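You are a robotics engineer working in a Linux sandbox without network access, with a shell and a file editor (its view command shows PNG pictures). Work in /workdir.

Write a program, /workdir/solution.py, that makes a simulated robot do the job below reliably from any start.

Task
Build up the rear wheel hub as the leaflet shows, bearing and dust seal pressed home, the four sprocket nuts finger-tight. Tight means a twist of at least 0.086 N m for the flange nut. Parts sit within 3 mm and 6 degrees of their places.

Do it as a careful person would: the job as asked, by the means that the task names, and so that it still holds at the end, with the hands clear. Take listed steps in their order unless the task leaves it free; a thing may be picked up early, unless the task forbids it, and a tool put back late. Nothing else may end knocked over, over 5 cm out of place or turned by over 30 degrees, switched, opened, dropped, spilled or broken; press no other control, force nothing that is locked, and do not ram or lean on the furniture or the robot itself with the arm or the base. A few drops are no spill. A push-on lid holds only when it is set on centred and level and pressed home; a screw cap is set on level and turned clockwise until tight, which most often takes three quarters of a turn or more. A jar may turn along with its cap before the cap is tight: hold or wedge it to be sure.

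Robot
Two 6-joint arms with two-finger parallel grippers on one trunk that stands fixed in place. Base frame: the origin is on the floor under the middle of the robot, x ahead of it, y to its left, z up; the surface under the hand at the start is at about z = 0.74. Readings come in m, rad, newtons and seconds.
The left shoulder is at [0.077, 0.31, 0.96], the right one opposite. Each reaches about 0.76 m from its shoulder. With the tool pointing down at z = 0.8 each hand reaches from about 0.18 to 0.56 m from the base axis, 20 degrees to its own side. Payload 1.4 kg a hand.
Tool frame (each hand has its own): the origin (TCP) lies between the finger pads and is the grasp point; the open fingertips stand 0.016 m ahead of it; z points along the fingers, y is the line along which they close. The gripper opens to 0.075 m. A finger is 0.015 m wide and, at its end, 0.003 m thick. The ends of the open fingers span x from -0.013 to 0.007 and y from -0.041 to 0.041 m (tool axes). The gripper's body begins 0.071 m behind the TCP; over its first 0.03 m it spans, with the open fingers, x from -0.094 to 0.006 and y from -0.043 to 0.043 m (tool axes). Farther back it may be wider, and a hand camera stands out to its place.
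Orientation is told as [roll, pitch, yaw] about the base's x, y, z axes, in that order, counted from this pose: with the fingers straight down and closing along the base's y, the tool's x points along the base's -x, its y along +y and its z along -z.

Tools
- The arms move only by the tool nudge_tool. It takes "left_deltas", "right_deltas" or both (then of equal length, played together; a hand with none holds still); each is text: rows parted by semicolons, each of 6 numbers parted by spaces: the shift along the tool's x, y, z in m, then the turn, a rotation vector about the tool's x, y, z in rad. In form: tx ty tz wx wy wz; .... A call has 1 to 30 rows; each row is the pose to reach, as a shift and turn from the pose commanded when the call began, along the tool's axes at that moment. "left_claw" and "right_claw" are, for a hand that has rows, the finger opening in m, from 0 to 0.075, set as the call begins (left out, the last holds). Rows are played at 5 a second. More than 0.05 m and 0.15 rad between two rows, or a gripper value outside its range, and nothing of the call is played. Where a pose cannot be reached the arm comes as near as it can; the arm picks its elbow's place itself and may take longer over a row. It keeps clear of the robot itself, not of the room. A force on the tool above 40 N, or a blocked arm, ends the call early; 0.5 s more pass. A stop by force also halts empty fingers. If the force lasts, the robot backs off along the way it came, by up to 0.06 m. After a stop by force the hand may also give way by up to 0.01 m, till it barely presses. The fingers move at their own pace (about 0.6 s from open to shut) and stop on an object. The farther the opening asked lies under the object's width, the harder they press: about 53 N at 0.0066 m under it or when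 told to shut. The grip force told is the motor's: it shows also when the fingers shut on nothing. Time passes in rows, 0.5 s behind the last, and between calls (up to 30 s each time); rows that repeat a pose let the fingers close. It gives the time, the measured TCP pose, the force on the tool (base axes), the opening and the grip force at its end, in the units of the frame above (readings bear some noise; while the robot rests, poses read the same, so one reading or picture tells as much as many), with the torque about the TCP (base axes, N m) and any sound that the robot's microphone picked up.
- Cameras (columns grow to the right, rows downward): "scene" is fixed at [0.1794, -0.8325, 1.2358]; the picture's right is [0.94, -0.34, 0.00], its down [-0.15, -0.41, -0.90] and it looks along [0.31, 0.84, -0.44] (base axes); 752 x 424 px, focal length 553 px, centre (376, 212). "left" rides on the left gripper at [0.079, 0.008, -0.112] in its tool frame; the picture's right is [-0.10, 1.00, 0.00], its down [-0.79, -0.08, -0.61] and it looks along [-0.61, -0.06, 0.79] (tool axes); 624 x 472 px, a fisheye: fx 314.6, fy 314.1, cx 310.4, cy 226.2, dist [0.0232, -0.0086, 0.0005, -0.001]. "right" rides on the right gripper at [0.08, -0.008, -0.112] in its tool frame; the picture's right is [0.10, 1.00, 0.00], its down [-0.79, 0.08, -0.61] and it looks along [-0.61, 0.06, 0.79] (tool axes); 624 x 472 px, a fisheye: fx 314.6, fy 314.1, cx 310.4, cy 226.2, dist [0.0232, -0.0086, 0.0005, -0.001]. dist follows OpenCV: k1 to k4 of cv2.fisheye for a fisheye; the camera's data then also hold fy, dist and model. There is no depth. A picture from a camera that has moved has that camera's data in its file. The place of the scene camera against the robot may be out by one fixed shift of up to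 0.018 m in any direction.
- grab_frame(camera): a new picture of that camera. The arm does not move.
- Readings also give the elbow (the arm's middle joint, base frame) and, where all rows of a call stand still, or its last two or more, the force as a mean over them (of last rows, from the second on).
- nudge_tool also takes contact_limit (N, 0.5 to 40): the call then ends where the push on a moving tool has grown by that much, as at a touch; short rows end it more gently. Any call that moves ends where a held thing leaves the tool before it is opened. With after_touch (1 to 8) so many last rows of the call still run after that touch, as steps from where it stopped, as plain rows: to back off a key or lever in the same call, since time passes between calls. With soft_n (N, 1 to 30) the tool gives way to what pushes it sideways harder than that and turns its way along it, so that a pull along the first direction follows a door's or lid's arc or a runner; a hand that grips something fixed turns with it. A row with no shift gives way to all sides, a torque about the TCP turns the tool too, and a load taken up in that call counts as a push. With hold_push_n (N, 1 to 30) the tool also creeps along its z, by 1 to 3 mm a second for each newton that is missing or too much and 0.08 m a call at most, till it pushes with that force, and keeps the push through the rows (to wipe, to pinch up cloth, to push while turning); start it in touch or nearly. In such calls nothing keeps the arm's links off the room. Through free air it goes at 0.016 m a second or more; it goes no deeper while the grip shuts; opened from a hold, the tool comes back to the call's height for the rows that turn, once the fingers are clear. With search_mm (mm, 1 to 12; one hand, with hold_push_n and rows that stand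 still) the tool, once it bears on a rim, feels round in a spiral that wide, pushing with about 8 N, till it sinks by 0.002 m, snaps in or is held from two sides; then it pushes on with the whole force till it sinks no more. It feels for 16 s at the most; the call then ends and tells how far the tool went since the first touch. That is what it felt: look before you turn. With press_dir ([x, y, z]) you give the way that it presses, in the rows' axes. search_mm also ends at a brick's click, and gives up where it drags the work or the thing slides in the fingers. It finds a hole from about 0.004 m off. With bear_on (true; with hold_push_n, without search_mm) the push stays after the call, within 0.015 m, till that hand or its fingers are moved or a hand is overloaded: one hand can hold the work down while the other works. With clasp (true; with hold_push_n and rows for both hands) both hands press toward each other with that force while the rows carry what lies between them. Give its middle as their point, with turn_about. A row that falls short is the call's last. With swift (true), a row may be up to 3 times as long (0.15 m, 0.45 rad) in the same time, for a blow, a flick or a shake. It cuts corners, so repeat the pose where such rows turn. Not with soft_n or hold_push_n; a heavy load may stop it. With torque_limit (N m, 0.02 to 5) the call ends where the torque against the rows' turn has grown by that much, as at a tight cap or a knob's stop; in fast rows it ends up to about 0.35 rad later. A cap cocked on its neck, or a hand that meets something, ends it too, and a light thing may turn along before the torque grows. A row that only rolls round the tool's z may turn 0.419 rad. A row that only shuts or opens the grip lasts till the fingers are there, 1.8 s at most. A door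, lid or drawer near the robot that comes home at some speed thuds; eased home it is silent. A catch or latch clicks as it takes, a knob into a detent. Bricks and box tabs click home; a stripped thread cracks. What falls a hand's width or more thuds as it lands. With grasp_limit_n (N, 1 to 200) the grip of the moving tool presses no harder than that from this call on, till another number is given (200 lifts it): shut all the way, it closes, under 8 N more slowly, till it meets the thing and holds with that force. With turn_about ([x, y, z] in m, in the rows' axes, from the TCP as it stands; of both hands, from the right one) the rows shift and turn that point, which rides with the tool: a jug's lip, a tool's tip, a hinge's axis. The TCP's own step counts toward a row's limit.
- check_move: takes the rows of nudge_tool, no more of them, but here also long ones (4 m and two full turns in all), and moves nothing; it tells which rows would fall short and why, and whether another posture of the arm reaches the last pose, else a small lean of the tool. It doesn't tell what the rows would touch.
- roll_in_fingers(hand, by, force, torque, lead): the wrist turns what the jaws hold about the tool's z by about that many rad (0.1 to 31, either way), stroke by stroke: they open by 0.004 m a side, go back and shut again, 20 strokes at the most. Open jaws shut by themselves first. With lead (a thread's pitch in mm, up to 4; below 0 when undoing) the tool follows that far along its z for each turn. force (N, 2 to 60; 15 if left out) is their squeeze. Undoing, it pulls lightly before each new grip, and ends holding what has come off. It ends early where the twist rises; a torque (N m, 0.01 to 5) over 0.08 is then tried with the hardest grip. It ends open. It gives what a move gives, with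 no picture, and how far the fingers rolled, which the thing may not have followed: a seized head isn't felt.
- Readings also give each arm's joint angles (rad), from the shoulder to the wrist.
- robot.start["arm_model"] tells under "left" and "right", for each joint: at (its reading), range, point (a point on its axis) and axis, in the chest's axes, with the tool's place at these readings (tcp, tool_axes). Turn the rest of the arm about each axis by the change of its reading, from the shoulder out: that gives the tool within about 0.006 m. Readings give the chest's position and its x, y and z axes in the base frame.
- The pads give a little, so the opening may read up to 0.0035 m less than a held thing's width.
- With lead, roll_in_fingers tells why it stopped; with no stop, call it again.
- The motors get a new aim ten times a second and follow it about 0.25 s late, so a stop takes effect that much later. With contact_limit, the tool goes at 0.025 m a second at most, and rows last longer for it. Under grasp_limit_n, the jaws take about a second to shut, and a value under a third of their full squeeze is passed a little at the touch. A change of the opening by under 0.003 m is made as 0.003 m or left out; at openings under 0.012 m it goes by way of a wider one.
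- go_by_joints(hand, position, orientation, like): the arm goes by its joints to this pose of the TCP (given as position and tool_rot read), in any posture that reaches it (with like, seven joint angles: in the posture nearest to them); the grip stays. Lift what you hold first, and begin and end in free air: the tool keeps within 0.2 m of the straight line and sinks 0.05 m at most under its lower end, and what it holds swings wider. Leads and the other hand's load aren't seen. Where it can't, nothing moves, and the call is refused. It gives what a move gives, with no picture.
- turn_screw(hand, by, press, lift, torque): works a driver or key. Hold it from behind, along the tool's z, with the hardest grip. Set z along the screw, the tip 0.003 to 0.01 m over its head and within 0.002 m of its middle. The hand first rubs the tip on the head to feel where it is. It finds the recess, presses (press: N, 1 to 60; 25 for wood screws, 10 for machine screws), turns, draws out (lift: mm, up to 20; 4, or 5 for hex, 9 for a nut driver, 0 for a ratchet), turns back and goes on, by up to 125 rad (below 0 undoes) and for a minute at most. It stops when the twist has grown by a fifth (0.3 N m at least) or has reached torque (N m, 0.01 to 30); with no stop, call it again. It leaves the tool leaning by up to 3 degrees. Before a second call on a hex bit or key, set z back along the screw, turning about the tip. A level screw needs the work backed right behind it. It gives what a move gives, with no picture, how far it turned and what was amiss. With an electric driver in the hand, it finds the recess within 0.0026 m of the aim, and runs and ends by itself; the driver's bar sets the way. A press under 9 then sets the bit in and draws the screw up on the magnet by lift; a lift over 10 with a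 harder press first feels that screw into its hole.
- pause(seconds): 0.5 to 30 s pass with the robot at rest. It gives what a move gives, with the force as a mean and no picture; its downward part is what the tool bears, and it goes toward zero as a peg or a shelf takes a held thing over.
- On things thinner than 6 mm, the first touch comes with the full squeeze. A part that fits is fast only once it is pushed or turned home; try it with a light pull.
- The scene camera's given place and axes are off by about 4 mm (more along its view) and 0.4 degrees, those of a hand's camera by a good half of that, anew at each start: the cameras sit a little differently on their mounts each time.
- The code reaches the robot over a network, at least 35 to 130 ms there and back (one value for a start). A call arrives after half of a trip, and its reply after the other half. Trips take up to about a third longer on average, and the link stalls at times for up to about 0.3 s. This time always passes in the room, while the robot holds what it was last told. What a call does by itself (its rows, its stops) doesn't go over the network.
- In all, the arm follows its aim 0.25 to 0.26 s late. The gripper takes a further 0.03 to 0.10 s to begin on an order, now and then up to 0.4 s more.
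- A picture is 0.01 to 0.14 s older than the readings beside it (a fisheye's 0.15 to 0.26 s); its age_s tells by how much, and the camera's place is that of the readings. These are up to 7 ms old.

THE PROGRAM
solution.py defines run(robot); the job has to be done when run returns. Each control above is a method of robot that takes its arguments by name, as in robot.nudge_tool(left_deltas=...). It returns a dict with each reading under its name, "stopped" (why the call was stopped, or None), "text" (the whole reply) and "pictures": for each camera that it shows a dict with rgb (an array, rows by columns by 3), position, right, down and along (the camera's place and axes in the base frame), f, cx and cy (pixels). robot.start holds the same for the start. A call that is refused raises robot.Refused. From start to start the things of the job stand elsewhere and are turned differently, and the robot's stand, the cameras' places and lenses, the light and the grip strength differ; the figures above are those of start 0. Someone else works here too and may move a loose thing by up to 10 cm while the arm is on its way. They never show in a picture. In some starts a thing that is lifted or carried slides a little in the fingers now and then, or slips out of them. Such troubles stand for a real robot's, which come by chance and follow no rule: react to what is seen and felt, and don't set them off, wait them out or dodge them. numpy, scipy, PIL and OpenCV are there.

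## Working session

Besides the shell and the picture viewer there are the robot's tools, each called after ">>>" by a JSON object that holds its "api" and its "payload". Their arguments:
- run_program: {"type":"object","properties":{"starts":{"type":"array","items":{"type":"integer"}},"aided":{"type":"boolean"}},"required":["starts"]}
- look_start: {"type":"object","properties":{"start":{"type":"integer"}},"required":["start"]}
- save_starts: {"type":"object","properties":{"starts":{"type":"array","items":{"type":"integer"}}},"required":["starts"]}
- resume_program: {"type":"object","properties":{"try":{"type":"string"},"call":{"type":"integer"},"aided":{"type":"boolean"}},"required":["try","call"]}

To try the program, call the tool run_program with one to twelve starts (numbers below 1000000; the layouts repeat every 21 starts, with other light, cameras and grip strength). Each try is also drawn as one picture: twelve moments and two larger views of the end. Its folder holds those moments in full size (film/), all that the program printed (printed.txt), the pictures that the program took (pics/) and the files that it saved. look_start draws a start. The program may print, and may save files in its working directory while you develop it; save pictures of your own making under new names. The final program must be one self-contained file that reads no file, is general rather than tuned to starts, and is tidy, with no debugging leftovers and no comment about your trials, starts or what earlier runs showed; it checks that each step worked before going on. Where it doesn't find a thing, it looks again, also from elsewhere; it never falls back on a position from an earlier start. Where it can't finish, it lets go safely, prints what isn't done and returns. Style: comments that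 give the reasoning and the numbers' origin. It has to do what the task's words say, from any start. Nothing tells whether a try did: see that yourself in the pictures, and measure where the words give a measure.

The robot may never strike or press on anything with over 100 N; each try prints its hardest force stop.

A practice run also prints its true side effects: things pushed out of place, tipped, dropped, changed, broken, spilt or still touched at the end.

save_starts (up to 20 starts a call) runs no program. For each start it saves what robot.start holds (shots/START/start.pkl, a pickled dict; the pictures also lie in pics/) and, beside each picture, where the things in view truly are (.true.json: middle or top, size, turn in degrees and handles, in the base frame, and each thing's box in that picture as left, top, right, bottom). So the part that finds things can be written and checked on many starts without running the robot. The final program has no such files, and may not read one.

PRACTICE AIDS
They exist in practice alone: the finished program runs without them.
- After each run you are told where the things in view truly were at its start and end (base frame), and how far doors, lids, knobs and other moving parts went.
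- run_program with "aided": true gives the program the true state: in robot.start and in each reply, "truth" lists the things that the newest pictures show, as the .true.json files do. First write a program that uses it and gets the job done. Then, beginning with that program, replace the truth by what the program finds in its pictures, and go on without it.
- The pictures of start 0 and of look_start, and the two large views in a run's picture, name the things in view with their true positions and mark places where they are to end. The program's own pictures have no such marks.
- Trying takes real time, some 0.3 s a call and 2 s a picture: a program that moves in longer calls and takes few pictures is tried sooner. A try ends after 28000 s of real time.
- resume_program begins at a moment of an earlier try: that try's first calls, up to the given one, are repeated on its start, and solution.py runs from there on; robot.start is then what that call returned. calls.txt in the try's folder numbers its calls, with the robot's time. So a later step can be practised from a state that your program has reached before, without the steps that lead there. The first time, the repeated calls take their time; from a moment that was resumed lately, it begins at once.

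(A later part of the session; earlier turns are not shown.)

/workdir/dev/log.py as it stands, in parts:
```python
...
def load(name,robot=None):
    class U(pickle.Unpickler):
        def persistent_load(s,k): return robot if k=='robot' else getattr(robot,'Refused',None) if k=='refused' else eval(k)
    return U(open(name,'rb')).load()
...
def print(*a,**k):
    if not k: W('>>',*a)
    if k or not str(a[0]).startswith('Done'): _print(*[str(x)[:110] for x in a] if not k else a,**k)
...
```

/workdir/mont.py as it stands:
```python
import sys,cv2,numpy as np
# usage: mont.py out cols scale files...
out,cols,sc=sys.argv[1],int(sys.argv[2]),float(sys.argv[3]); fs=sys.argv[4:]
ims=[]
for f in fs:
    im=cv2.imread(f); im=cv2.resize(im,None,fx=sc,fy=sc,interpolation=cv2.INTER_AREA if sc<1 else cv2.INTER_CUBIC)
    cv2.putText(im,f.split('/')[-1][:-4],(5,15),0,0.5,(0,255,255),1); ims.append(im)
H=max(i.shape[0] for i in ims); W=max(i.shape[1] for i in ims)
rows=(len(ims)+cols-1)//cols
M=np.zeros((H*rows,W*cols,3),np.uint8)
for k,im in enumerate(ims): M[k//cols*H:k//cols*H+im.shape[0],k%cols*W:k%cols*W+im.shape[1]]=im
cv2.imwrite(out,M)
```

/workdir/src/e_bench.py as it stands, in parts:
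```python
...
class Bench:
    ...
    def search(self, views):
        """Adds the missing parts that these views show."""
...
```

```bash
cd /workdir; for s in 14 2 0; do echo == $s; awk '/Done: nut 4/{f=1} f' runs/038_start$s/log.txt | grep -vE 'find|patch|miss|sight|stroke' | cut -c1-150 | head -60; done
```

```text
== 14
#912 t1846 >> Done: nut 4
#912 t1846 CHECKPOINT 14
#913 t1847 fetch seal left lean 0.00 cost 0.42 [527.3 93.8] -> [376.7 -15.5]
#929 t1874 grip w10.3 m 0.39 off [-2.4 1.4 0.1 0.8 0.5 -0.3]
#933 t1880   held m 0.81 slid [1.8 -1.3 1.4 -0.6 1.0 -0.4]
#933 t1880 gauge [0.7 0.5 55.7 -1.5 -0.3 -0.6] m 0.81 0.59 w10.6 TRUE-est [-0.3 -0.4 -0.7] h10
#935 t1883 gauge [0.2 -0.3 42.7 -0.0 0.3 0.1] m 0.79 0.60 w10.6 TRUE-est [0.5 0.4 0.3] h9
#938 t1886 gauge [1.5 0.4 36.9 -0.4 0.7 0.1] m 0.76 0.60 w10.6 TRUE-est [0.5 0.2 0.1] h9
#940 t1889 gauge [-1.4 -1.4 39.8 0.2 0.4 -0.3] m 0.76 0.64 w10.6 TRUE-est [-0.1 -0.3 0.2] h9
#942 t1891 gauge [1.3 1.0 46.9 -0.1 -0.2 0.0] m 0.79 0.60 w10.6 TRUE-est [-0.3 0.2 0.1] h9
#944 t1893 gauge [-0.4 -0.3 43.4 0.0 0.3 0.1] m 0.76 0.60 w10.6 TRUE-est [0.7 0.1 0.6] h8
#947 t1897 gauge [0.4 0.5 37.1 -0.4 0.1 0.1] m 0.66 0.60 w10.6 TRUE-est [0.7 -0.4 0.9] h8
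#949 t1899 gauge [0.2 0.0 40.3 -0.2 -0.1 -0.0] m 0.78 0.60 w10.6 TRUE-est [0.7 -0.1 0.7] h8
#952 t1902 gauge [0.2 -0.2 37.2 -0.4 -0.0 -0.0] m 0.75 0.61 w10.6 TRUE-est [0.9 -0.0 0.8] h8
#954 t1905 gauge [1.3 -0.5 43.7 0.0 -0.2 0.0] m 0.78 0.60 w10.6 TRUE-est [-0.1 0.0 0.3] h8
#956 t1907 gauge [0.5 -0.2 45.0 -0.0 -0.1 -0.3] m 0.74 0.59 w10.6 TRUE-est [0.0 0.2 1.0] h8
#959 t1911 gauge [0.5 0.5 37.0 -0.7 -0.0 -0.4] m 0.75 0.61 w10.6 TRUE-est [0.6 -0.0 1.0] h8
#961 t1914 gauge [1.1 -0.8 42.2 0.5 -0.2 0.0] m 0.79 0.61 w10.6 TRUE-est [-0.1 0.0 0.8] h8
#963 t1916 gauge [0.1 0.4 43.4 0.1 0.0 0.2] m 0.76 0.58 w10.6 TRUE-est [0.2 -0.4 0.6] h8
#966 t1919 gauge [0.7 0.5 36.9 -0.2 -0.1 0.0] m 0.80 0.60 w10.6 TRUE-est [0.2 0.3 1.1] h8
#968 t1922 gauge [-1.5 -0.6 40.7 -0.1 0.5 0.2] m 0.67 0.58 w10.6 TRUE-est [0.2 0.0 0.3] h9
#970 t1924 gauge [-1.1 -0.2 43.0 0.2 0.1 0.2] m 0.75 0.61 w10.6 TRUE-est [0.6 0.2 0.0] h9
#972 t1926 gauge [0.3 0.4 44.6 0.1 -0.2 -0.3] m 0.77 0.59 w10.6 TRUE-est [0.4 0.4 0.4] h8
#975 t1930 gauge [1.4 -0.7 37.4 -0.3 0.3 -1.0] m 0.78 0.60 w10.6 TRUE-est [0.2 0.6 0.7] h8
#975 t1930 >> Setback: the seal doesn't go in
#989 t1950 fetch seal left lean 0.00 cost 0.34 [460.2 138.6] -> [378.1 -14.3]
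#1001 t1965 grip w10.1 m 0.81 off [2.9 0.9 0.5 0.2 -0.5 0.8]
#1005 t1972 gauge [-1.9 -0.5 55.9 0.7 0.2 -0.3] m 0.79 0.59 w10.1 TRUE-est [-0.2 0.6 0.1] h8
#1007 t1974 gauge [0.1 1.0 42.5 0.0 0.3 0.1] m 0.85 0.57 w10.1 TRUE-est [0.8 0.8 0.5] h8
#1009 t1977 gauge [0.9 -0.9 45.4 -0.5 -0.5 0.1] m 0.78 0.58 w10.1 TRUE-est [-0.5 0.6 -0.4] h9
#1011 t1979 gauge [0.1 -0.3 44.8 -0.0 0.2 0.1] m 0.82 0.57 w10.1 TRUE-est [-0.5 1.3 0.2] h8
#1014 t1982 gauge [0.8 -1.0 36.1 -0.5 -0.0 0.0] m 0.82 0.62 w10.1 TRUE-est [-0.5 1.0 0.8] h9
#1016 t1985 gauge [0.1 -0.3 43.4 0.0 0.2 -0.3] m 0.81 0.62 w10.1 TRUE-est [-0.0 1.2 0.6] h9
#1019 t1988 gauge [0.1 -0.3 36.1 0.2 0.3 -0.1] m 0.82 0.61 w10.1 TRUE-est [-0.0 0.9 0.9] h9
#1021 t1991 gauge [-0.4 0.7 41.4 0.5 0.2 0.2] m 0.86 0.56 w10.1 TRUE-est [0.1 1.0 0.6] h8
#1023 t1993 gauge [-0.9 0.6 41.2 0.2 -0.2 0.1] m 0.87 0.56 w10.1 TRUE-est [0.4 1.2 0.8] h8
#1025 t1996 gauge [1.0 -0.3 43.8 -0.2 -0.2 0.1] m 0.82 0.61 w9.9 TRUE-est [-0.7 1.0 0.1] h9
#1027 t1998 gauge [0.3 -2.1 44.4 -0.2 -0.3 -0.2] m 0.81 0.63 w9.9 TRUE-est [-2.6 2.1 -1.4] h9
#1029 t2000 gauge [-0.6 0.8 43.3 0.1 0.5 -0.0] m 0.81 0.60 w9.9 TRUE-est [-0.8 1.3 0.7] h9
#1032 t2004 gauge [-0.2 0.4 36.0 0.4 0.8 0.1] m 0.75 0.59 w9.9 TRUE-est [-0.4 1.5 1.0] h9
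#1034 t2006 gauge [-1.3 -0.6 43.5 0.7 0.1 0.2] m 0.80 0.63 w9.9 TRUE-est [0.5 0.4 0.6] h8
#1036 t2009 gauge [-0.4 0.5 41.4 0.3 0.4 0.1] m 0.66 0.56 w9.9 TRUE-est [0.9 1.3 -0.3] h9
#1039 t2012 gauge [1.1 -1.2 36.5 -0.1 -0.1 0.2] m 0.69 0.60 w9.9 TRUE-est [-0.2 0.9 1.5] h8
#1041 t2014 gauge [0.5 -0.7 45.2 -0.1 0.1 -0.2] m 0.79 0.57 w9.9 TRUE-est [-0.5 0.2 0.8] h8
#1043 t2017 gauge [0.5 -0.6 43.3 -0.5 -0.1 -0.0] m 0.76 0.59 w9.9 TRUE-est [-0.6 1.4 0.7] h9
#1045 t2019 gauge [0.8 -0.5 46.7 -0.2 -0.1 0.1] m 0.80 0.60 w9.9 TRUE-est [0.3 1.2 0.3] h9
#1047 t2022 gauge [-1.2 0.4 44.2 1.0 0.5 0.4] m 0.76 0.56 w9.9 TRUE-est [0.7 0.1 -0.1] h8
#1049 t2024 gauge [-1.0 1.5 39.8 -0.3 0.3 -0.3] m 0.71 0.58 w9.9 TRUE-est [0.4 1.4 0.3] h9
#1051 t2026 gauge [1.7 0.1 44.0 -0.4 -0.2 -0.2] m 0.78 0.59 w9.9 TRUE-est [-0.7 1.5 1.0] h9
#1053 t2029 gauge [-0.2 0.9 42.6 0.3 0.5 0.2] m 0.77 0.57 w9.9 TRUE-est [-0.4 0.9 0.4] h9
#1056 t2032 gauge [0.9 -0.3 36.5 0.1 0.2 0.3] m 0.80 0.57 w9.9 TRUE-est [0.1 1.0 0.5] h9
#1058 t2035 gauge [-0.8 0.5 41.7 0.3 0.1 -0.2] m 0.78 0.58 w9.9 TRUE-est [-0.5 0.9 0.3] h9
#1060 t2037 gauge [0.4 -0.8 44.0 -0.0 -0.1 0.2] m 0.81 0.61 w9.9 TRUE-est [-0.0 1.1 1.1] h8
#1062 t2040 gauge [-0.3 -0.9 42.9 0.1 0.3 0.2] m 0.77 0.62 w9.9 TRUE-est [-0.2 1.2 1.1] h8
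#1064 t2042 gauge [0.5 0.5 42.6 0.5 0.1 -0.2] m 0.79 0.60 w9.9 TRUE-est [0.3 0.5 0.4] h8
#1067 t2045 gauge [2.1 -1.0 36.3 -0.2 -0.3 -0.3] m 0.85 0.60 w9.9 TRUE-est [-0.7 1.1 0.7] h9
#1067 t2045 >> Setback: the seal doesn't go in
#1081 t2065 fetch seal left lean 0.00 cost 0.34 [458.6 179.2] -> [377.8 -14.3]
#1093 t2081 grip w10.8 m 0.79 off [3.0 0.8 0.9 -0.1 -0.6 0.2]
#1097 t2088 gauge [-0.4 -0.1 57.0 -0.2 -0.3 -0.4] m 0.83 0.58 w10.6 TRUE-est [-0.1 1.2 -0.0] h9
== 2
#975 t1993 >> Done: nut 4
#975 t1993 CHECKPOINT 14
#976 t1994 fetch seal right lean 0.00 cost 0.33 [421.0 -400.1] -> [412.2 -85.8]
#989 t2012 grip w9.1 m 0.78 off [-0.2 2.1 0.0 0.3 -0.4 0.1]
#993 t2020 gauge [0.2 -0.5 58.5 0.1 0.3 0.0] m 0.78 0.61 w9.1 TRUE-est [1.2 0.2 -0.4] h8
#995 t2022 gauge [0.0 -0.9 40.0 0.3 -0.5 -0.6] m 0.77 0.62 w9.1 TRUE-est [0.7 -0.0 0.0] h9
#997 t2024 gauge [1.1 0.4 44.2 0.1 -0.3 0.0] m 0.75 0.57 w9.1 TRUE-est [0.5 -0.3 0.8] h8
#999 t2027 gauge [0.3 -0.4 44.4 -0.7 0.3 -0.1] m 0.76 0.60 w9.1 TRUE-est [0.7 -0.2 -0.4] h9
#1002 t2030 gauge [0.4 -0.1 35.8 -0.2 -0.2 -0.2] m 0.67 0.58 w9.1 TRUE-est [0.1 0.3 0.2] h8
#1007 t2035 height seal 3.3 tilt 0.6 m 0.61 TRUE-est [0.7 0.7 -1.3] h8
#1012 t2042 press 4 False [-0.1 -0.7 -0.1 0.2 -0.4 -0.2]
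#1013 t2044   said: heard: snap
#1013 t2044 press 10 True [0.2 -1.1 -2.2 0.1 -0.5 -0.2]
#1015 t2045 tips 0.08744
#1020 t2050 height seal 0.8 tilt 1.5 m 0.70 TRUE-est [0.4 0.5 0.3] h8
#1020 t2050 >> Done: dust seal
#1020 t2050 CHECKPOINT 15
#1020 t2050 ferry collar left lean 0.77 cost 1.11 [628.4 87.6] -> [400.0 -260.0]
#1034 t2074 grip w21.6 m 0.64 off [-2.3 0.6 -2.4 -0.0 0.3 2.8]
#1043 t2092 fetch collar right lean 0.00 cost 0.02 [403.5 -261.2] -> [411.4 -85.8]
#1057 t2116 grip w21.5 m 0.62 off [-0.9 -0.8 1.7 0.3 -0.0 -0.0]
#1061 t2122 gauge [-1.0 -0.3 56.6 -0.1 -0.1 -0.5] m 0.63 0.61 w21.5 TRUE-est [1.5 0.8 -1.5] h23
#1063 t2125 gauge [-3.7 2.7 43.9 -0.5 -0.1 0.5] m 0.67 0.60 w21.5 TRUE-est [1.6 1.6 -1.9] h23
#1066 t2128 gauge [-2.4 3.9 39.8 0.4 -1.0 0.6] m 0.68 0.60 w21.5 TRUE-est [0.9 1.3 -1.8] h23
#1066 t2128 touch 3.805
#1068 t2130 gauge [0.8 -0.6 39.5 -0.1 -0.8 -0.9] m 0.67 0.60 w21.5 TRUE-est [-0.4 -0.6 2.5] h23
#1070 t2133 gauge [1.2 1.6 42.0 0.6 0.8 0.7] m 0.71 0.59 w21.5 TRUE-est [-0.3 -0.9 3.0] h22
#1072 t2135 gauge [-2.1 -0.2 37.2 -0.4 0.7 0.0] m 0.69 0.60 w21.5 TRUE-est [0.1 -0.4 1.9] h23
#1074 t2138 gauge [-0.4 -0.1 41.0 0.2 -0.0 0.1] m 0.71 0.60 w21.5 TRUE-est [-0.5 -0.5 2.0] h23
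#1077 t2141 gauge [0.0 0.6 28.7 0.6 -0.7 0.1] m 0.65 0.61 w21.5 TRUE-est [-0.5 -0.4 2.3] h22
#1082 t2146 height collar 0.5 tilt 0.9 m 0.72 TRUE-est [-0.0 0.5 0.6] h22
#1082 t2146 >> Done: collar
#1082 t2146 CHECKPOINT 16
#1085 t2152 >> ALL DONE t=2152
== 0
#895 t1775 >> Done: nut 4
#895 t1775 CHECKPOINT 14
#896 t1776 fetch seal left lean 0.00 cost 0.38 [537.3 119.5] -> [366.8 -20.9]
#910 t1800 grip w10.2 m 0.39 off [-2.4 1.0 0.3 0.3 0.6 0.4]
#914 t1807   held m 0.75 slid [1.6 -1.9 1.5 -0.2 -0.2 0.0]
#914 t1807 gauge [-1.4 -1.2 54.1 -0.1 0.0 -0.2] m 0.75 0.69 w10.2 TRUE-est [-1.0 1.5 -0.0] h9
#916 t1810 gauge [-0.3 -0.9 43.0 -0.0 -0.2 -0.2] m 0.77 0.71 w10.2 TRUE-est [-0.7 1.3 0.1] h9
#918 t1812 gauge [-1.8 -1.4 45.8 -0.2 0.4 0.2] m 0.77 0.72 w10.2 TRUE-est [-0.9 1.8 0.2] h9
#920 t1814 gauge [-0.9 -2.8 44.8 -0.2 0.2 0.0] m 0.74 0.68 w10.2 TRUE-est [-1.5 1.1 0.3] h9
#922 t1817 gauge [-0.1 -2.5 42.9 0.0 0.0 0.1] m 0.76 0.69 w10.2 TRUE-est [-0.8 1.4 -0.8] h9
#924 t1819 gauge [-0.5 0.3 41.0 0.5 -0.5 0.4] m 0.78 0.73 w10.2 TRUE-est [-0.6 1.3 -0.0] h9
#927 t1822 gauge [-0.4 1.2 37.2 0.5 -0.2 0.2] m 0.76 0.69 w10.2 TRUE-est [-1.1 1.6 -0.2] h10
#929 t1825 gauge [-0.4 -0.6 43.7 -0.4 0.1 0.1] m 0.78 0.72 w10.2 TRUE-est [-0.9 1.7 0.4] h9
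#931 t1827 gauge [0.3 -1.4 45.6 -0.0 -0.1 -0.2] m 0.77 0.70 w10.2 TRUE-est [-1.0 1.7 0.4] h9
#933 t1829 gauge [-1.0 -0.0 42.5 -0.2 0.2 0.1] m 0.81 0.70 w10.2 TRUE-est [-1.0 1.7 -0.4] h10
#935 t1832 gauge [0.2 -0.6 45.8 0.1 0.1 -0.2] m 0.77 0.71 w10.2 TRUE-est [-1.3 1.3 0.2] h9
#938 t1835 gauge [-0.3 -1.9 37.1 -0.2 0.4 -0.2] m 0.81 0.70 w10.2 TRUE-est [-0.7 1.6 -0.0] h9
#940 t1838 gauge [-0.8 -1.8 42.4 0.4 0.0 0.2] m 0.76 0.71 w10.2 TRUE-est [-1.6 1.6 -0.4] h10
#942 t1840 gauge [-0.4 0.9 42.7 0.2 -0.3 -0.2] m 0.72 0.73 w10.2 TRUE-est [-1.1 1.3 0.3] h9
#944 t1842 gauge [0.1 -0.6 43.5 -0.1 0.3 -0.3] m 0.77 0.73 w10.2 TRUE-est [-1.6 1.2 0.5] h9
#947 t1846 gauge [0.1 -1.9 37.0 0.2 0.1 -0.3] m 0.76 0.71 w10.2 TRUE-est [-1.3 0.9 -0.0] h9
#949 t1848 gauge [-0.7 -0.8 43.4 0.1 -0.1 0.1] m 0.80 0.74 w10.1 TRUE-est [-0.7 1.2 -0.4] h9
#951 t1850 gauge [-1.1 -1.9 43.5 -0.2 0.2 -0.1] m 0.79 0.72 w10.1 TRUE-est [-1.1 1.5 0.5] h8
#953 t1853 gauge [-0.5 -1.1 44.3 -0.1 0.1 0.1] m 0.80 0.72 w10.1 TRUE-est [-1.0 1.6 0.7] h8
#955 t1855 gauge [0.8 -1.0 43.3 0.0 0.3 -0.2] m 0.79 0.72 w10.1 TRUE-est [-0.8 1.6 0.7] h9
#957 t1858 gauge [0.4 -0.9 44.1 -0.2 -0.2 0.3] m 0.78 0.72 w10.1 TRUE-est [-1.7 1.8 -0.1] h9
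#960 t1861 gauge [0.6 -0.7 37.2 0.2 -0.3 0.4] m 0.71 0.71 w10.1 TRUE-est [-1.5 1.4 0.8] h9
#962 t1863 gauge [-1.3 -0.7 42.4 0.0 0.1 0.1] m 0.76 0.72 w10.1 TRUE-est [-0.9 1.6 0.6] h9
#964 t1866 gauge [-1.3 0.8 39.9 0.3 0.2 -0.3] m 0.74 0.74 w10.1 TRUE-est [-1.7 1.6 0.1] h9
#966 t1868 gauge [-0.8 -0.4 43.7 0.1 -0.2 -0.0] m 0.77 0.72 w10.1 TRUE-est [-0.9 1.2 0.3] h9
#968 t1870 gauge [-0.0 -1.5 43.8 -0.2 -0.1 -0.0] m 0.77 0.73 w10.1 TRUE-est [-1.2 1.4 0.2] h9
#970 t1873 gauge [0.1 0.3 42.0 -0.0 -0.2 -0.0] m 0.73 0.71 w10.1 TRUE-est [-1.1 1.1 -0.0] h9
#973 t1876 gauge [0.1 -0.5 37.0 0.2 0.1 -0.1] m 0.77 0.72 w10.1 TRUE-est [-1.5 1.4 0.0] h9
#975 t1879 gauge [0.7 0.1 43.5 0.2 -0.0 0.1] m 0.77 0.73 w10.1 TRUE-est [-1.1 1.2 0.5] h9
#977 t1881 gauge [-0.6 -0.5 43.3 -0.2 0.2 0.1] m 0.83 0.72 w10.1 TRUE-est [-1.7 1.6 0.7] h9
#979 t1883 gauge [0.3 -0.6 43.9 0.0 -0.1 0.1] m 0.79 0.74 w10.1 TRUE-est [-1.6 0.9 0.2] h9
#982 t1886 gauge [0.4 -1.9 36.9 -0.0 0.4 0.0] m 0.79 0.72 w10.1 TRUE-est [-1.2 2.0 0.1] h9
#982 t1886 >> Setback: the seal doesn't go in
#996 t1906 fetch seal left lean 0.00 cost 0.32 [461.0 120.1] -> [367.9 -21.1]
#1008 t1921 grip w9.6 m 0.80 off [1.1 -2.8 1.1 -0.2 -0.6 0.0]
#1012 t1927 gauge [-2.2 -0.9 53.9 -0.0 -0.3 -0.2] m 0.73 0.73 w9.6 TRUE-est [-0.9 2.3 1.1] h9
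#1014 t1930 gauge [-0.2 -0.5 44.1 0.2 -0.2 0.0] m 0.78 0.72 w9.4 TRUE-est [-1.0 1.8 0.9] h9
#1017 t1933 gauge [2.3 -0.7 36.4 0.1 -0.3 -0.1] m 0.83 0.71 w9.4 TRUE-est [-1.7 1.2 0.6] h9
#1019 t1935 gauge [1.3 -0.3 39.8 0.2 0.2 0.1] m 0.80 0.71 w9.4 TRUE-est [-1.9 1.2 0.2] h10
#1021 t1938 gauge [-0.1 -0.7 43.1 -0.1 -0.1 -0.1] m 0.77 0.73 w9.4 TRUE-est [-1.5 1.9 0.8] h9
#1024 t1941 gauge [2.2 -1.4 36.0 -0.2 0.1 -0.2] m 0.75 0.70 w9.4 TRUE-est [-0.9 1.7 1.0] h9
#1029 t1947 height seal 4.2 tilt 0.8 m 0.55 TRUE-est [-1.3 -0.0 -2.2] h8
#1034 t1954 press 4 False [0.6 -0.1 -1.5 -0.1 0.1 -0.0]
#1035 t1955 press 10 False [0.5 -0.3 -2.9 0.1 0.4 -0.0]
#1036 t1956 press 16 False [0.4 -0.5 -4.0 0.3 0.6 -0.0]
#1037 t1958   said: heard: snap
#1037 t1958 press 22 True [0.2 -0.8 -5.7 0.6 0.8 -0.2]
#1039 t1959 tips -1.056
#1044 t1964 height seal 1.7 tilt 0.5 m 0.54 TRUE-est [-0.0 -0.1 -0.7] h8
#1044 t1964 >> Done: dust seal
#1044 t1964 CHECKPOINT 15
#1045 t1966 ferry collar right lean 0.56 cost 0.70 [620.7 -76.7] -> [440.0 -160.0]
#1058 t1991 grip w21.0 m 0.54 off [0.2 0.7 0.8 -0.0 -0.0 -2.8]
#1067 t2008 fetch collar right lean 0.00 cost 0.01 [439.9 -159.2] -> [367.1 -21.9]
#1083 t2027 grip w21.4 m 0.70 off [-0.3 -0.2 0.0 0.1 -0.3 3.3]
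```

```bash
cd /workdir; cat src/b_shapes.py | sed -n 95,170p; cat src/c_view.py | sed -n 60,175p
```

```text
    rib = (folded(x, y)[1] < 2.35) & rings(x, y, z, (19, 60, 0, 59.1))
    return rib | rings(x, y, z, (56.3, 60.5, 0, 62), (10, 60, 0, 37.8), (57, 72, 46.5, 50.3), (57, 72, 4, 8),
                       (18.9, 24, 0, 61.5), (10, 24, 0, 49.7))


HUB = Shape([arc(72, 50.3), arc(72, 46.5), arc(60.5, 62), arc(56.3, 62), arc(56.3, 37.8),
             arc(24, 61.5), arc(18.9, 61.5), arc(18.9, 49.7), arc(10, 49.7),
             repeated(4, mirrored(line((27, 2.6, 59.1), (54, 2.6, 59.1))))], hub_solid)

STUD = 45 / np.sqrt(2)
STUDS = [(STUD, STUD), (-STUD, STUD), (-STUD, -STUD), (STUD, -STUD)]


def carrier_solid(x, y, z):
    stud = rings(abs(x) - STUD, abs(y) - STUD, z, (-1, 4, 19, 40))
    return stud | rings(x, y, z, (5.9, 58, 18, 23.8), (20.1, 25.8, 19, 36.6), (5.9, 25, 19, 29.1))


CARRIER = Shape([arc(57.9, 23.8), arc(57.9, 18), arc(25.8, 36.6), arc(20.1, 36.6), arc(20.1, 29.1), arc(5.9, 29.1),
                 repeated(4, arc(2.9, 41, at=STUDS[0]))], carrier_solid, [(*at, 3.95, 24.5, 39.5) for at in STUDS])


def sprocket_solid(x, y, z):
    x, y = folded(x, y)
    return rings(x, y, z, (26.4, 71, 0, 6)) & (np.hypot(x - 50, y) > 9.1) & (np.hypot(x - STUD, y - STUD) > 4.6)


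SPROCKET = Shape([edge for z in (0, 6) for edge in (
    arc(26.4, z), repeated(4, arc(4.4, z, at=STUDS[0]), arc(8.9, z, at=(50, 0))))], sprocket_solid)

# The carrier with the sprocket on it, whose holes show the turn when nuts hide the studs.
CROWN = Shape([CARRIER.sharp, arc(26.4, 30.3), repeated(4, arc(8.9, 30.3, at=(50, 0)))],
              lambda x, y, z: carrier_solid(x, y, z) | sprocket_solid(x, y, z - 24.3), CARRIER.barrels)


POCKET = 37.5                    # from the hub's axis to the middle of a damper in its pocket


def damper_shape():
    """Two lobes on a thin bridge, curved about the axis of the hub that they fit; x runs through the slot."""
    inner, outer, slot, end, top = 24.7, 55.3, 4.55, 2.85, 22
    span = {r: (np.arcsin(slot / r), np.pi / 4 - np.arcsin(end / r)) for r in (inner, outer)}
    corner = lambda r, k, z: (r * np.cos(span[r][k]), r * np.sin(span[r][k]), z)
    edges = [line(corner(inner, 0, top), corner(outer, 0, top))]
    for z in (0, top):
        edges += [arc(inner, z, *span[inner]), arc(outer, z, *span[outer]), line(corner(inner, 1, z), corner(outer, 1, z))]
    edges += [line(corner(r, k, 3), corner(r, k, top)) for r in span for k in (0, 1)]

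    def solid(x, y, z):
        x = x + POCKET
        return rings(x, y, z, (inner, outer, 0, top)) & ((x - abs(y)) / np.sqrt(2) > end + 0.3) & ((abs(y) > slot + 0.3) | (z < 2))
    return Shape([mirrored(*edges) - [POCKET, 0, 0, 0, 0, 0]], solid)


def bush(inner, outer, top, *marks):
    """A plain ring; `marks` are the radii of further circles on its top."""
    return Shape([arc(r, z) for r in (inner, outer) for z in (0, top)] + [arc(r, top) for r in marks],
                 lambda x, y, z: rings(x, y, z, (inner, outer, 0, top)), [(0, 0, outer, 0, top)])


def nut_solid(x, y, z):
    flat = np.hypot(x, y) * np.cos(wrapped(np.arctan2(y, x), np.pi / 3))
    return ((flat < 6.25) & rings(x, y, z, (4.1, 9, 0, 12))) | rings(x, y, z, (4.1, 8.6, 0, 1.2))


DAMPER = damper_shape()
TUBE = bush(5.85, 9.45, 33.6)
BEARING = bush(5.85, 18.3, 12, 8.95, 15.25)
SEAL = bush(11.85, 19.7, 6.5)
COLLAR = bush(5.95, 11.2, 22)
NUT = Shape([arc(4.1, 12), arc(4.1, 0), arc(8.6, 0.5),
             repeated(6, line((6.5, -3, 12), (6.5, 3, 12)), line((6.5, 3.75, 3), (6.5, 3.75, 11)))], nut_solid)

        blind = self.behind_hand(self.eye + self.rays(pixels.reshape(-1, 2))).reshape(pixels.shape[:2])
        blind |= length((pixels - self.centre) / self.focal) > 1.05
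        return cv2.resize(cv2.dilate(np.uint8(blind), np.ones((3, 3))), (columns, rows), interpolation=cv2.INTER_NEAREST) == 0

    def project(self, points):
        points = apply(self.to_camera, points)
        aside = length(points[..., :2]) + 1e-12
        angle = np.arctan2(aside, points[..., 2])
        scale = angle * np.polyval(self.bend, np.minimum(angle, 1.5) ** 2) / aside
        return points[..., :2] * scale[..., None] * self.focal + self.centre

    def rays(self, pixels):
        flat = (pixels - self.centre) / self.focal
        angle = bent = length(flat) + 1e-12
        for _ in range(4):
            angle = bent / np.polyval(self.bend, angle ** 2)
        rays = np.concatenate([flat * (np.sin(angle) / bent)[..., None], np.cos(angle)[..., None]], -1)
        return rays @ self.camera[:3, :3].T

    def in_frame(self, pixels, margin=5):
        return np.all((pixels > margin) & (pixels < np.array(self.rgb.shape[1::-1]) - 1 - margin), axis=-1)

    def hidden(self, points, things):
        """Which points lie behind any of the (shape, pose) pairs."""
        toward = self.eye - points
        sight = points[:, None] + (toward / length(toward)[:, None])[:, None] * SIGHT_STEPS[:, None]
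        hidden = np.zeros(len(points), bool)
        for shape, pose in things:
            hidden |= shape.contains(apply(inverse(pose), sight)).any(axis=1)
        return hidden

    def behind_hand(self, points):
        toward = self.eye - points
        # The hand lies between 0.06 and 0.2 m from its camera.
        ranges = np.minimum(np.arange(0.06, 0.2, 1.5 * MM), length(toward)[:, None] - MM)
        sight = self.eye - (toward / length(toward)[:, None])[:, None] * ranges[..., None]
        return hand(self.opening).contains(apply(inverse(self.tool), sight)).any(axis=1)

    def seen_edges(self, shape, pose, others, past_hand=True):
        """The shape's edges, in its own frame, that nothing hides."""
        edges = shape.outline(apply(inverse(pose), self.eye))
        edges = edges[self.in_frame(self.project(apply(pose, edges[:, :3])))]
        points = apply(pose, edges[:, :3])
        hidden = self.hidden(points, [(shape, pose), *others])
        return edges[~(hidden | self.behind_hand(points))] if past_hand else edges[~hidden]

    def trace(self, edges, pose):
        """Points, pixels, the unit normals there and the pixels that each point stands for."""
        points = apply(pose, edges[:, :3])
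        pixels = self.project(points)
        along = self.project(points + edges[:, 3:] @ pose[:3, :3].T * 0.1) - pixels
        extent = length(along) + 1e-9
        return points, pixels, along[:, ::-1] * [-1, 1] / extent[:, None], extent * 10

    def nearest_edges(self, pixels, normals, reach):
        """How far along each normal the likeliest step in colour lies, and its contrast."""
        steps = np.arange(-reach - 1, reach + 1.01, 0.5)
        colours = 0
        for aside in (-1, 0, 1):
            spots = (pixels + aside * normals[:, ::-1] * [-1, 1])[:, None] + normals[:, None] * steps[:, None]
            colours = colours + cv2.remap(self.image, spots.astype(np.float32), None, cv2.INTER_CUBIC) / 3
        slope = length(colours[:, 2:] - colours[:, :-2])
        before, here, after, steps = slope[:, :-2], slope[:, 1:-1], slope[:, 2:], steps[2:-2]
        merit = np.where((here >= before) & (here > after), np.sqrt(here) * np.exp(-(steps / reach) ** 2), 0)
        best = np.arange(len(merit)), merit.argmax(axis=1)
        peak = 0.25 * (before[best] - after[best]) / np.minimum(before[best] - 2 * here[best] + after[best], -1e-6)
        brightness = colours[:, 2:-2][best].mean(axis=1)
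        return steps[best[1]] + np.clip(peak, -0.5, 0.5), (merit[best] > 0) * here[best] / (3 + 0.03 * brightness)

    def fit(self, shape, guess, doubt, others=(), reach=4, past_hand=True):
        """Moves the shape from `guess` (standard deviations `doubt`) until its edges lie on the picture's."""
        pose, prior = guess, np.diag(1 / doubt ** 2)
        reaches = [r for r in (12, 9, 7, 5, 4, 3) if r <= reach] + [2.5, 2, 2, 1.5, 1.5]
        for count, reach in enumerate(reaches):
            if count in (0, len(reaches) - 3):
                edges = self.seen_edges(shape, pose, others, past_hand)
            if len(edges) < 8:
                return Fit(guess, np.zeros((6, 6)), 0.0, 0.0)
            points, pixels, normals, extent = self.trace(edges, pose)
            miss, contrast = self.nearest_edges(pixels, normals, reach)
            slopes = np.stack([((self.project(points + 1e-5 * axis) - pixels) * normals).sum(1) for axis in np.eye(3)], 1) / 1e-5
            jacobian = np.c_[slopes, np.cross(points - pose[:3, 3], slopes)]
            # An edge is good to a quarter of a pixel over stretches of 15 pixels: about one unit of weight a pixel.
            weights = extent * np.minimum(contrast, 1) / (1 + (miss / (0.3 * reach)) ** 2) * min(1, (2 / reach) ** 2)
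            weight, pull = jacobian.T @ (jacobian * weights[:, None]), jacobian.T @ (weights * miss)
            # Blur and chamfers blunt a part's apparent size by some 0.15 mm, and so the range that follows from it.
            ray = np.r_[pose[:3, 3] - self.eye, 0, 0, 0] * 0.15 * MM / shape.radius
            keep = np.eye(6) - np.outer(weight @ ray, ray) / (1 + ray @ weight @ ray)
            weight, pull = keep @ weight, keep @ pull
            pose = moved(pose, np.linalg.solve(weight + prior, pull - prior @ offset(guess, pose)))
        hits = np.minimum(contrast, 1) * np.exp(-(miss / 0.8) ** 2)
        return Fit(pose, weight, np.average(hits, weights=extent), extent.sum())

    def slide(self, shape, pose, radius, others=(), past_hand=True):
        """The pose swung about the camera, by up to `radius` pixels, to where its edges match best."""
        edges = self.seen_edges(shape, pose, others, past_hand)
        if len(edges) < 8:
            return pose
        points, pixels, normals, extent = self.trace(edges, pose)
        field, score = np.pad(self.grain, radius), 0
        for (u, v), normal, size in zip(np.round(pixels).astype(int), normals, extent):
            score = score + size * (field[v:v + 2 * radius + 1, u:u + 2 * radius + 1] * complex(normal[0], -normal[1]) ** 2).real
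        best = np.array(np.unravel_index(score.argmax(), score.shape)[::-1]) - radius
        ray = points.mean(axis=0) - self.eye
        slopes = [self.project(self.eye + ray + 1e-5 * np.cross(axis, ray)) - self.project(self.eye + ray) for axis in np.eye(3)]
        swing = np.linalg.pinv(np.transpose(slopes) / 1e-5, rcond=1e-3) @ best
        return shift(*self.eye) @ turn(*swing) @ shift(*-self.eye) @ pose

    def seek(self, shape, guess, pixels, yaws, ranges=(1,), others=()):
        """The best fit within so many pixels of a poor guess, from starts at these further turns and shares of its range."""
        starts = [shift(*(guess[:3, 3] - self.eye) * (share - 1)) @ guess @ turn(z=yaw) for share in ranges for yaw in yaws]
        fits = [self.fit(shape, self.slide(shape, start, pixels, others), spread(20, 20, 4, 6), others, reach=9) for start in starts]
        return self.fit(shape, max(fits, key=lambda fit: fit.match).pose, spread(20, 20, 4, 6), others)
```

```bash
cd /workdir; python mont.py v/seal1.png 3 1.3 runs/038_start0/d/0927_gauge.jpg runs/038_start0/d/0973_gauge.jpg runs/038_start0/d/1024_gauge.jpg runs/038_start14/d/0952_gauge.jpg runs/038_start14/d/1019_gauge.jpg runs/038_start2/d/1002_gauge.jpg; cat dev/off.py; python - <<'E'
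import json
print([t for t in json.load(open('/workdir/start0/pics/000_scene.true.json'))] if False else '')
E
ls shots/0/pics
```

```text
import sys,glob,pickle,time; sys.path.insert(0,'/workdir/dev')
exec(''.join(open(f).read() for f in sorted(glob.glob('/workdir/src/[a-z]_*.py'))))
np.set_printoptions(precision=4,suppress=True,linewidth=200)
class FakeArm:
    def __init__(s,cam,tool,side): s.cam,s.tool,s.side=cam,tool,side
    def true_pose(s,q): return s.tool
    def mount(s): return inverse(s.tool)@s.cam
def mkview(l,raw=False):
    cam,tool=l['raw'] if raw else (l['camera'],l['tool'])
    return View(dict(rgb=l['rgb'],f=l['focal'][0],fy=l['focal'][1],cx=l['centre'][0],cy=l['centre'][1],dist=l['bend'][:4][::-1]),FakeArm(cam,tool,l['side']),None,l['opening'])
def sheet(ims,cols,name='/workdir/v/m.png',size=None):
    if size: ims=[cv2.resize(i,(size,size*i.shape[0]//i.shape[1]),interpolation=cv2.INTER_AREA) for i in ims]
    while len(ims)%cols: ims.append(ims[0]*0)
    cv2.imwrite(name,np.vstack([np.hstack(ims[i:i+cols]) for i in range(0,len(ims),cols)]))
SURV=[0,1,2,3,4,5,6,7,8,9,13,19]
def surv(i): return pickle.load(open(f'/workdir/runs/028_start{i}/survey.pkl','rb'))
def truth_pose(t):
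    T=upright((*t['centre'][:2],t['foot_top_z'][0]),t['yaw']*DEG)
    return T
_x=open('/workdir/dev/xlib.py').read(); exec(_x[_x.index('def draw('):_x.index('def look_pose')])
import json
def loadpic(f):
    p={k:(np.array(v) if isinstance(v,list) else v) for k,v in json.load(open(f[:-4]+'.json')).items()}; p['rgb']=cv2.imread(f)[...,::-1].copy(); return p
def alltruth(i):
    out=[]
    for f in glob.glob(f'/workdir/shots/{i}/pics/*.true.json'):
        for t in json.load(open(f))['things']:
            if not any(t['name']==o['name'] and t['centre']==o['centre'] for o in out): out.append(t)
    return out
def rawarms(i):
    class FR: start=pickle.load(open(f'/workdir/shots/{i}/start.pkl','rb'))
    return {h:Arm(FR,h,dict(FR.start)) for h in SHOULDERS}
def rawview(arms,f,opening=.05):
    a=arms[f[:-4].split('_')[-1]]; p=loadpic(f); return View(p,a,a.joints(camera_pose(p)@inverse(a.given_mount)),opening)
def LOG(*a): pass
_x=open('/workdir/dev/log.py').read(); exec(_x[_x.index('import pickle'):_x.index('def LOG')]); 
class NoRobot:
    class Refused(Exception): pass
def kload(f):
    K=load(f,NoRobot); v=K['view']; v.image=cv2.GaussianBlur(v.rgb.astype(np.float32),(0,0),.6); return K

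000_left.json
000_left.png
000_left.true.json
000_right.json
000_right.png
000_right.true.json
000_scene.json
000_scene.png
000_scene.true.json
```

View /workdir/v/seal1.png

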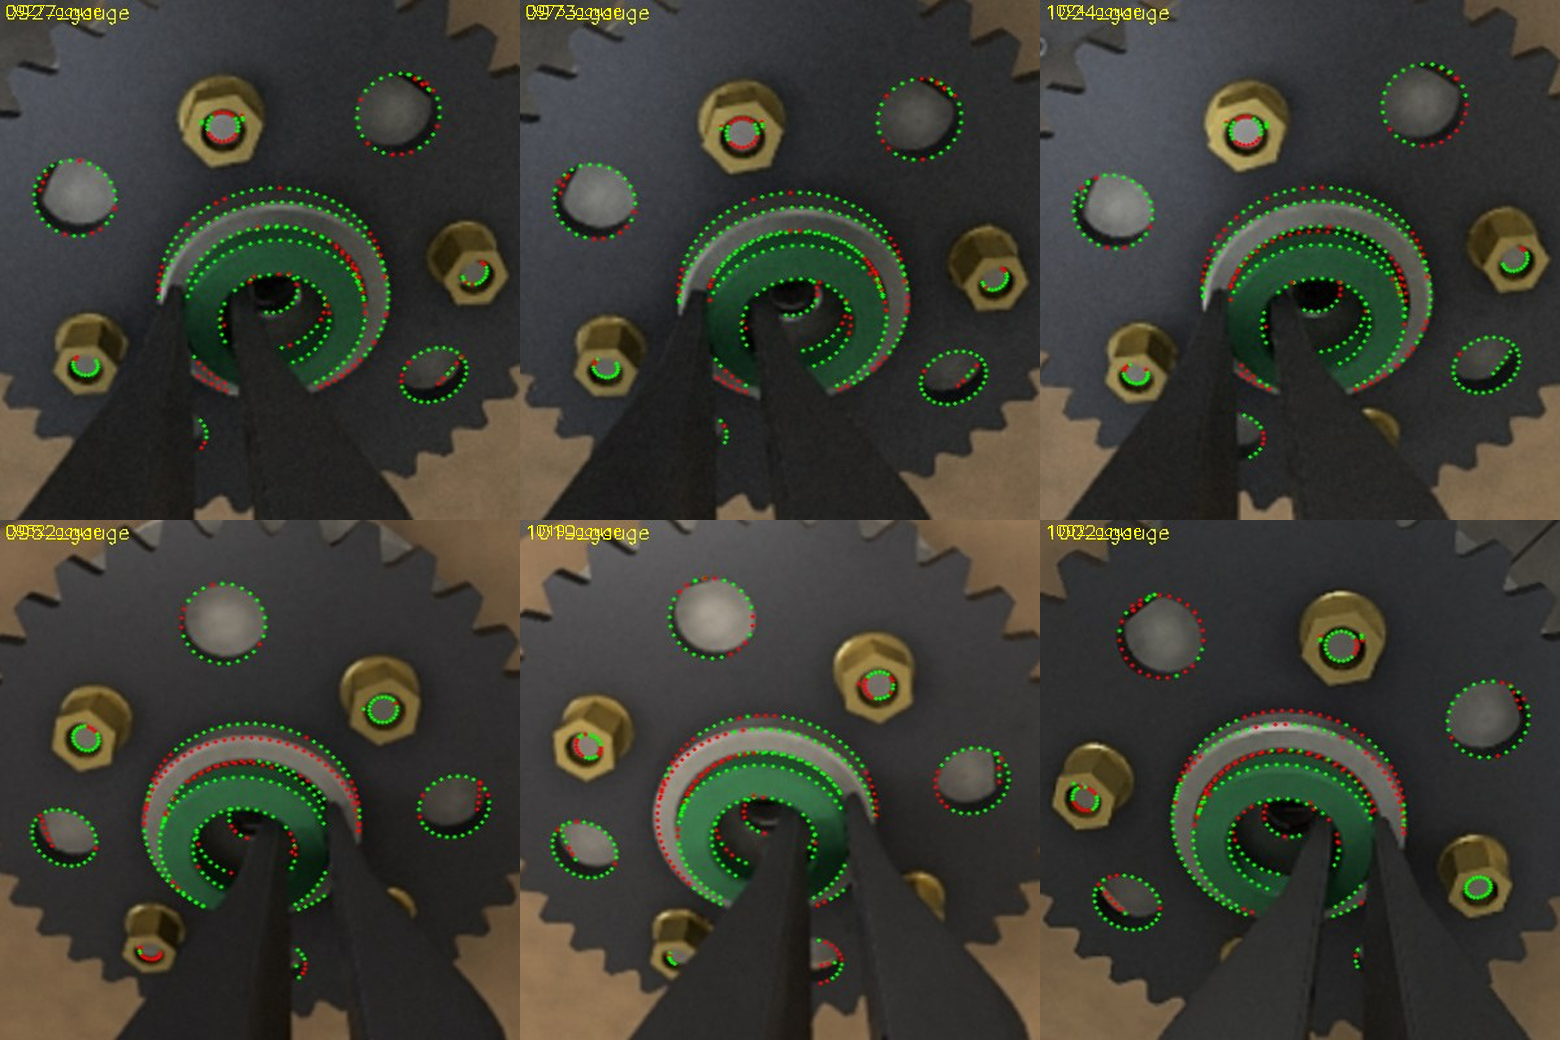

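```bash
cd /workdir; cat > dev/t40.py <<'E'
import re,sys,glob
# landings: gauge lines 3 calls after the previous gauge
for kind in sys.argv[1:]:
  print('==',kind)
  for f in sorted(glob.glob('/workdir/runs/03[589]_start*/log.txt')+glob.glob('/workdir/runs/04*_start*/log.txt')):
    cur=None; prev=None; out=[]
    for l in open(f):
        m=re.match(r'#(\d+) t\d+ fetch (\w+)',l)
        if m: cur=m.group(2); prev=None
        if cur!=kind: continue
        m=re.match(r'#(\d+) t\d+ gauge \[(.*?)\].*?(TRUE-est \[(.*?)\])?( h\d+)?$',l.strip())
        if m:
            n=int(m.group(1)); g=[float(x) for x in m.group(2).split()]
            if prev and n-prev[0]==3: out.append('%.1f,%.1f>%.1f,%.1f@%.1f'%(prev[1][0],prev[1][1],g[0],g[1],g[2]))
            prev=(n,g)
        if ' touch ' in l and out: out[-1]='T'+l.split()[-1][:4]
        if re.search(r' height '+kind,l) and out and not out[-1].startswith('|'): out.append('|h'+l.split()[4])
        if 'Setback' in l: out.append('!!')
    if out: print(f.split('/')[-2][:11].replace('_start','.'),f.split('/')[-2][11:],' '.join(out)[:520])
E
python dev/t40.py seal collar
```

```text
== seal
035.15  -0.3,0.3>0.2,0.2@35.6 |h2.0
035.6  0.1,-0.5>-0.3,-0.3@36.5 0.6,0.2>-0.1,-0.6@36.2 -0.3,0.5>-0.8,0.7@36.1 -0.3,0.4>-0.7,0.3@36.5 0.3,0.6>0.1,0.5@35.9 |h2.2
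035.7  -0.1,-0.2>1.1,-0.0@36.1 -1.0,0.1>1.0,0.1@35.9 |h1.2
035.8  0.1,-0.0>-0.0,0.5@33.2 |h1.8
035.9  -0.4,0.4>-0.6,0.5@35.8 |h3.8
038.0  -0.5,0.3>-0.4,1.2@37.2 0.2,-0.6>-0.3,-1.9@37.1 0.1,-0.6>0.1,-1.9@37.0 0.4,-0.9>0.6,-0.7@37.2 0.1,0.3>0.1,-0.5@37.0 0.3,-0.6>0.4,-1.9@36.9 !! -0.2,-0.5>2.3,-0.7@36.4 -0.1,-0.7>2.2,-1.4@36.0 |h4.2
038.1  -0.1,-0.5>-0.2,0.1@36.8 0.2,0.3>1.0,0.4@37.0 -0.0,0.5>0.2,0.6@36.7 -0.1,-0.5>0.8,-0.6@37.0 0.2,0.1>1.0,-0.3@37.0 0.1,0.3>0.5,0.1@37.2 !! -0.3,0.6>0.2,0.3@36.0 |h3.7
038.10  -0.7,-0.8>1.5,1.1@36.6 -0.0,-0.2>1.2,0.7@36.9 0.1,-0.1>0.7,1.0@36.9 0.2,-0.0>2.1,1.4@37.0 -0.6,-0.2>0.4,0.8@36.9 -0.3,-0.3>2.5,1.9@37.0 !! -0.6,-0.5>1.6,1.7@35.9 |h3.4
038.13  0.3,0.2>0.3,0.9@34.1 |h3.0
038.14  0.2,-0.3>1.5,0.4@36.9 -0.4,-0.3>0.4,0.5@37.1 0.2,0.0>0.2,-0.2@37.2 0.5,-0.2>0.5,0.5@37.0 0.1,0.4>0.7,0.5@36.9 0.3,0.4>1.4,-0.7@37.4 !! 0.1,-0.3>0.8,-1.0@36.1 0.1,-0.3>0.1,-0.3@36.1 -0.6,0.8>-0.2,0.4@36.0 -0.4,0.5>1.1,-1.2@36.5 -0.2,0.9>0.9,-0.3@36.5 0.5,0.5>2.1,-1.0@36.3 !! -0.1,-0.1>-0.0,0.0@36.5 -0.1,0.1>0.7,-0.9@36.9 -0.4,-0.7>0.0,-0.0@36.4 -0.2,-0.3>0.2,0.0@37.1 -0.5,0.0>0.7,-1.4@36.6 -0.7,0.1>0.2,-0.8@36.9 !! -0.1,-0.2>1.2,-0.6@36.5 0.4,-0.2>1.1,-0.2@36.4 -0.1,-0.4>1.3,-0.7@36.6 0.3,0.9>1.5,-0.5@37.1 0.6,0.4>1
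038.2  0.3,-0.4>0.4,-0.1@35.8 |h3.3
== collar
035.15  T0.00 0.1,-0.4>1.3,0.3@31.3 |h0.8
035.6  T-0.0 -0.3,0.1>-0.6,0.7@27.9 |h1.3
035.7  T0.97 -0.8,1.1>0.2,0.4@34.7 1.0,1.1>1.5,1.7@36.5 0.6,-0.2>-0.3,-0.5@28.7 |h1.7
035.8  T-0.7 0.3,0.5>2.0,-0.6@31.9 |h0.8
035.9  T0.24 -0.2,-0.6>0.2,-0.3@27.7 |h0.0
038.0  T1.25 0.5,0.0>0.7,0.0@28.1 |h-0.3
038.1  T0.25 -0.1,-0.2>0.1,-0.8@28.4 |h0.0
038.10  T-0.6 0.2,0.2>0.5,-0.7@28.2 |h2.4
038.13  T1.42 0.3,-0.1>-0.1,0.7@28.2 |h0.6
038.14  T-1.1 -0.5,0.4>1.4,-0.9@34.6 0.1,0.5>1.2,-0.8@34.6 -0.1,-0.4>1.4,-1.9@34.7 -0.3,0.2>-0.6,0.0@36.2 -0.8,1.1>0.7,-0.0@35.6 -0.3,0.6>0.3,-1.0@28.2 |h1.1
038.2  T3.80 -0.4,-0.1>0.0,0.6@28.7 |h0.5
```

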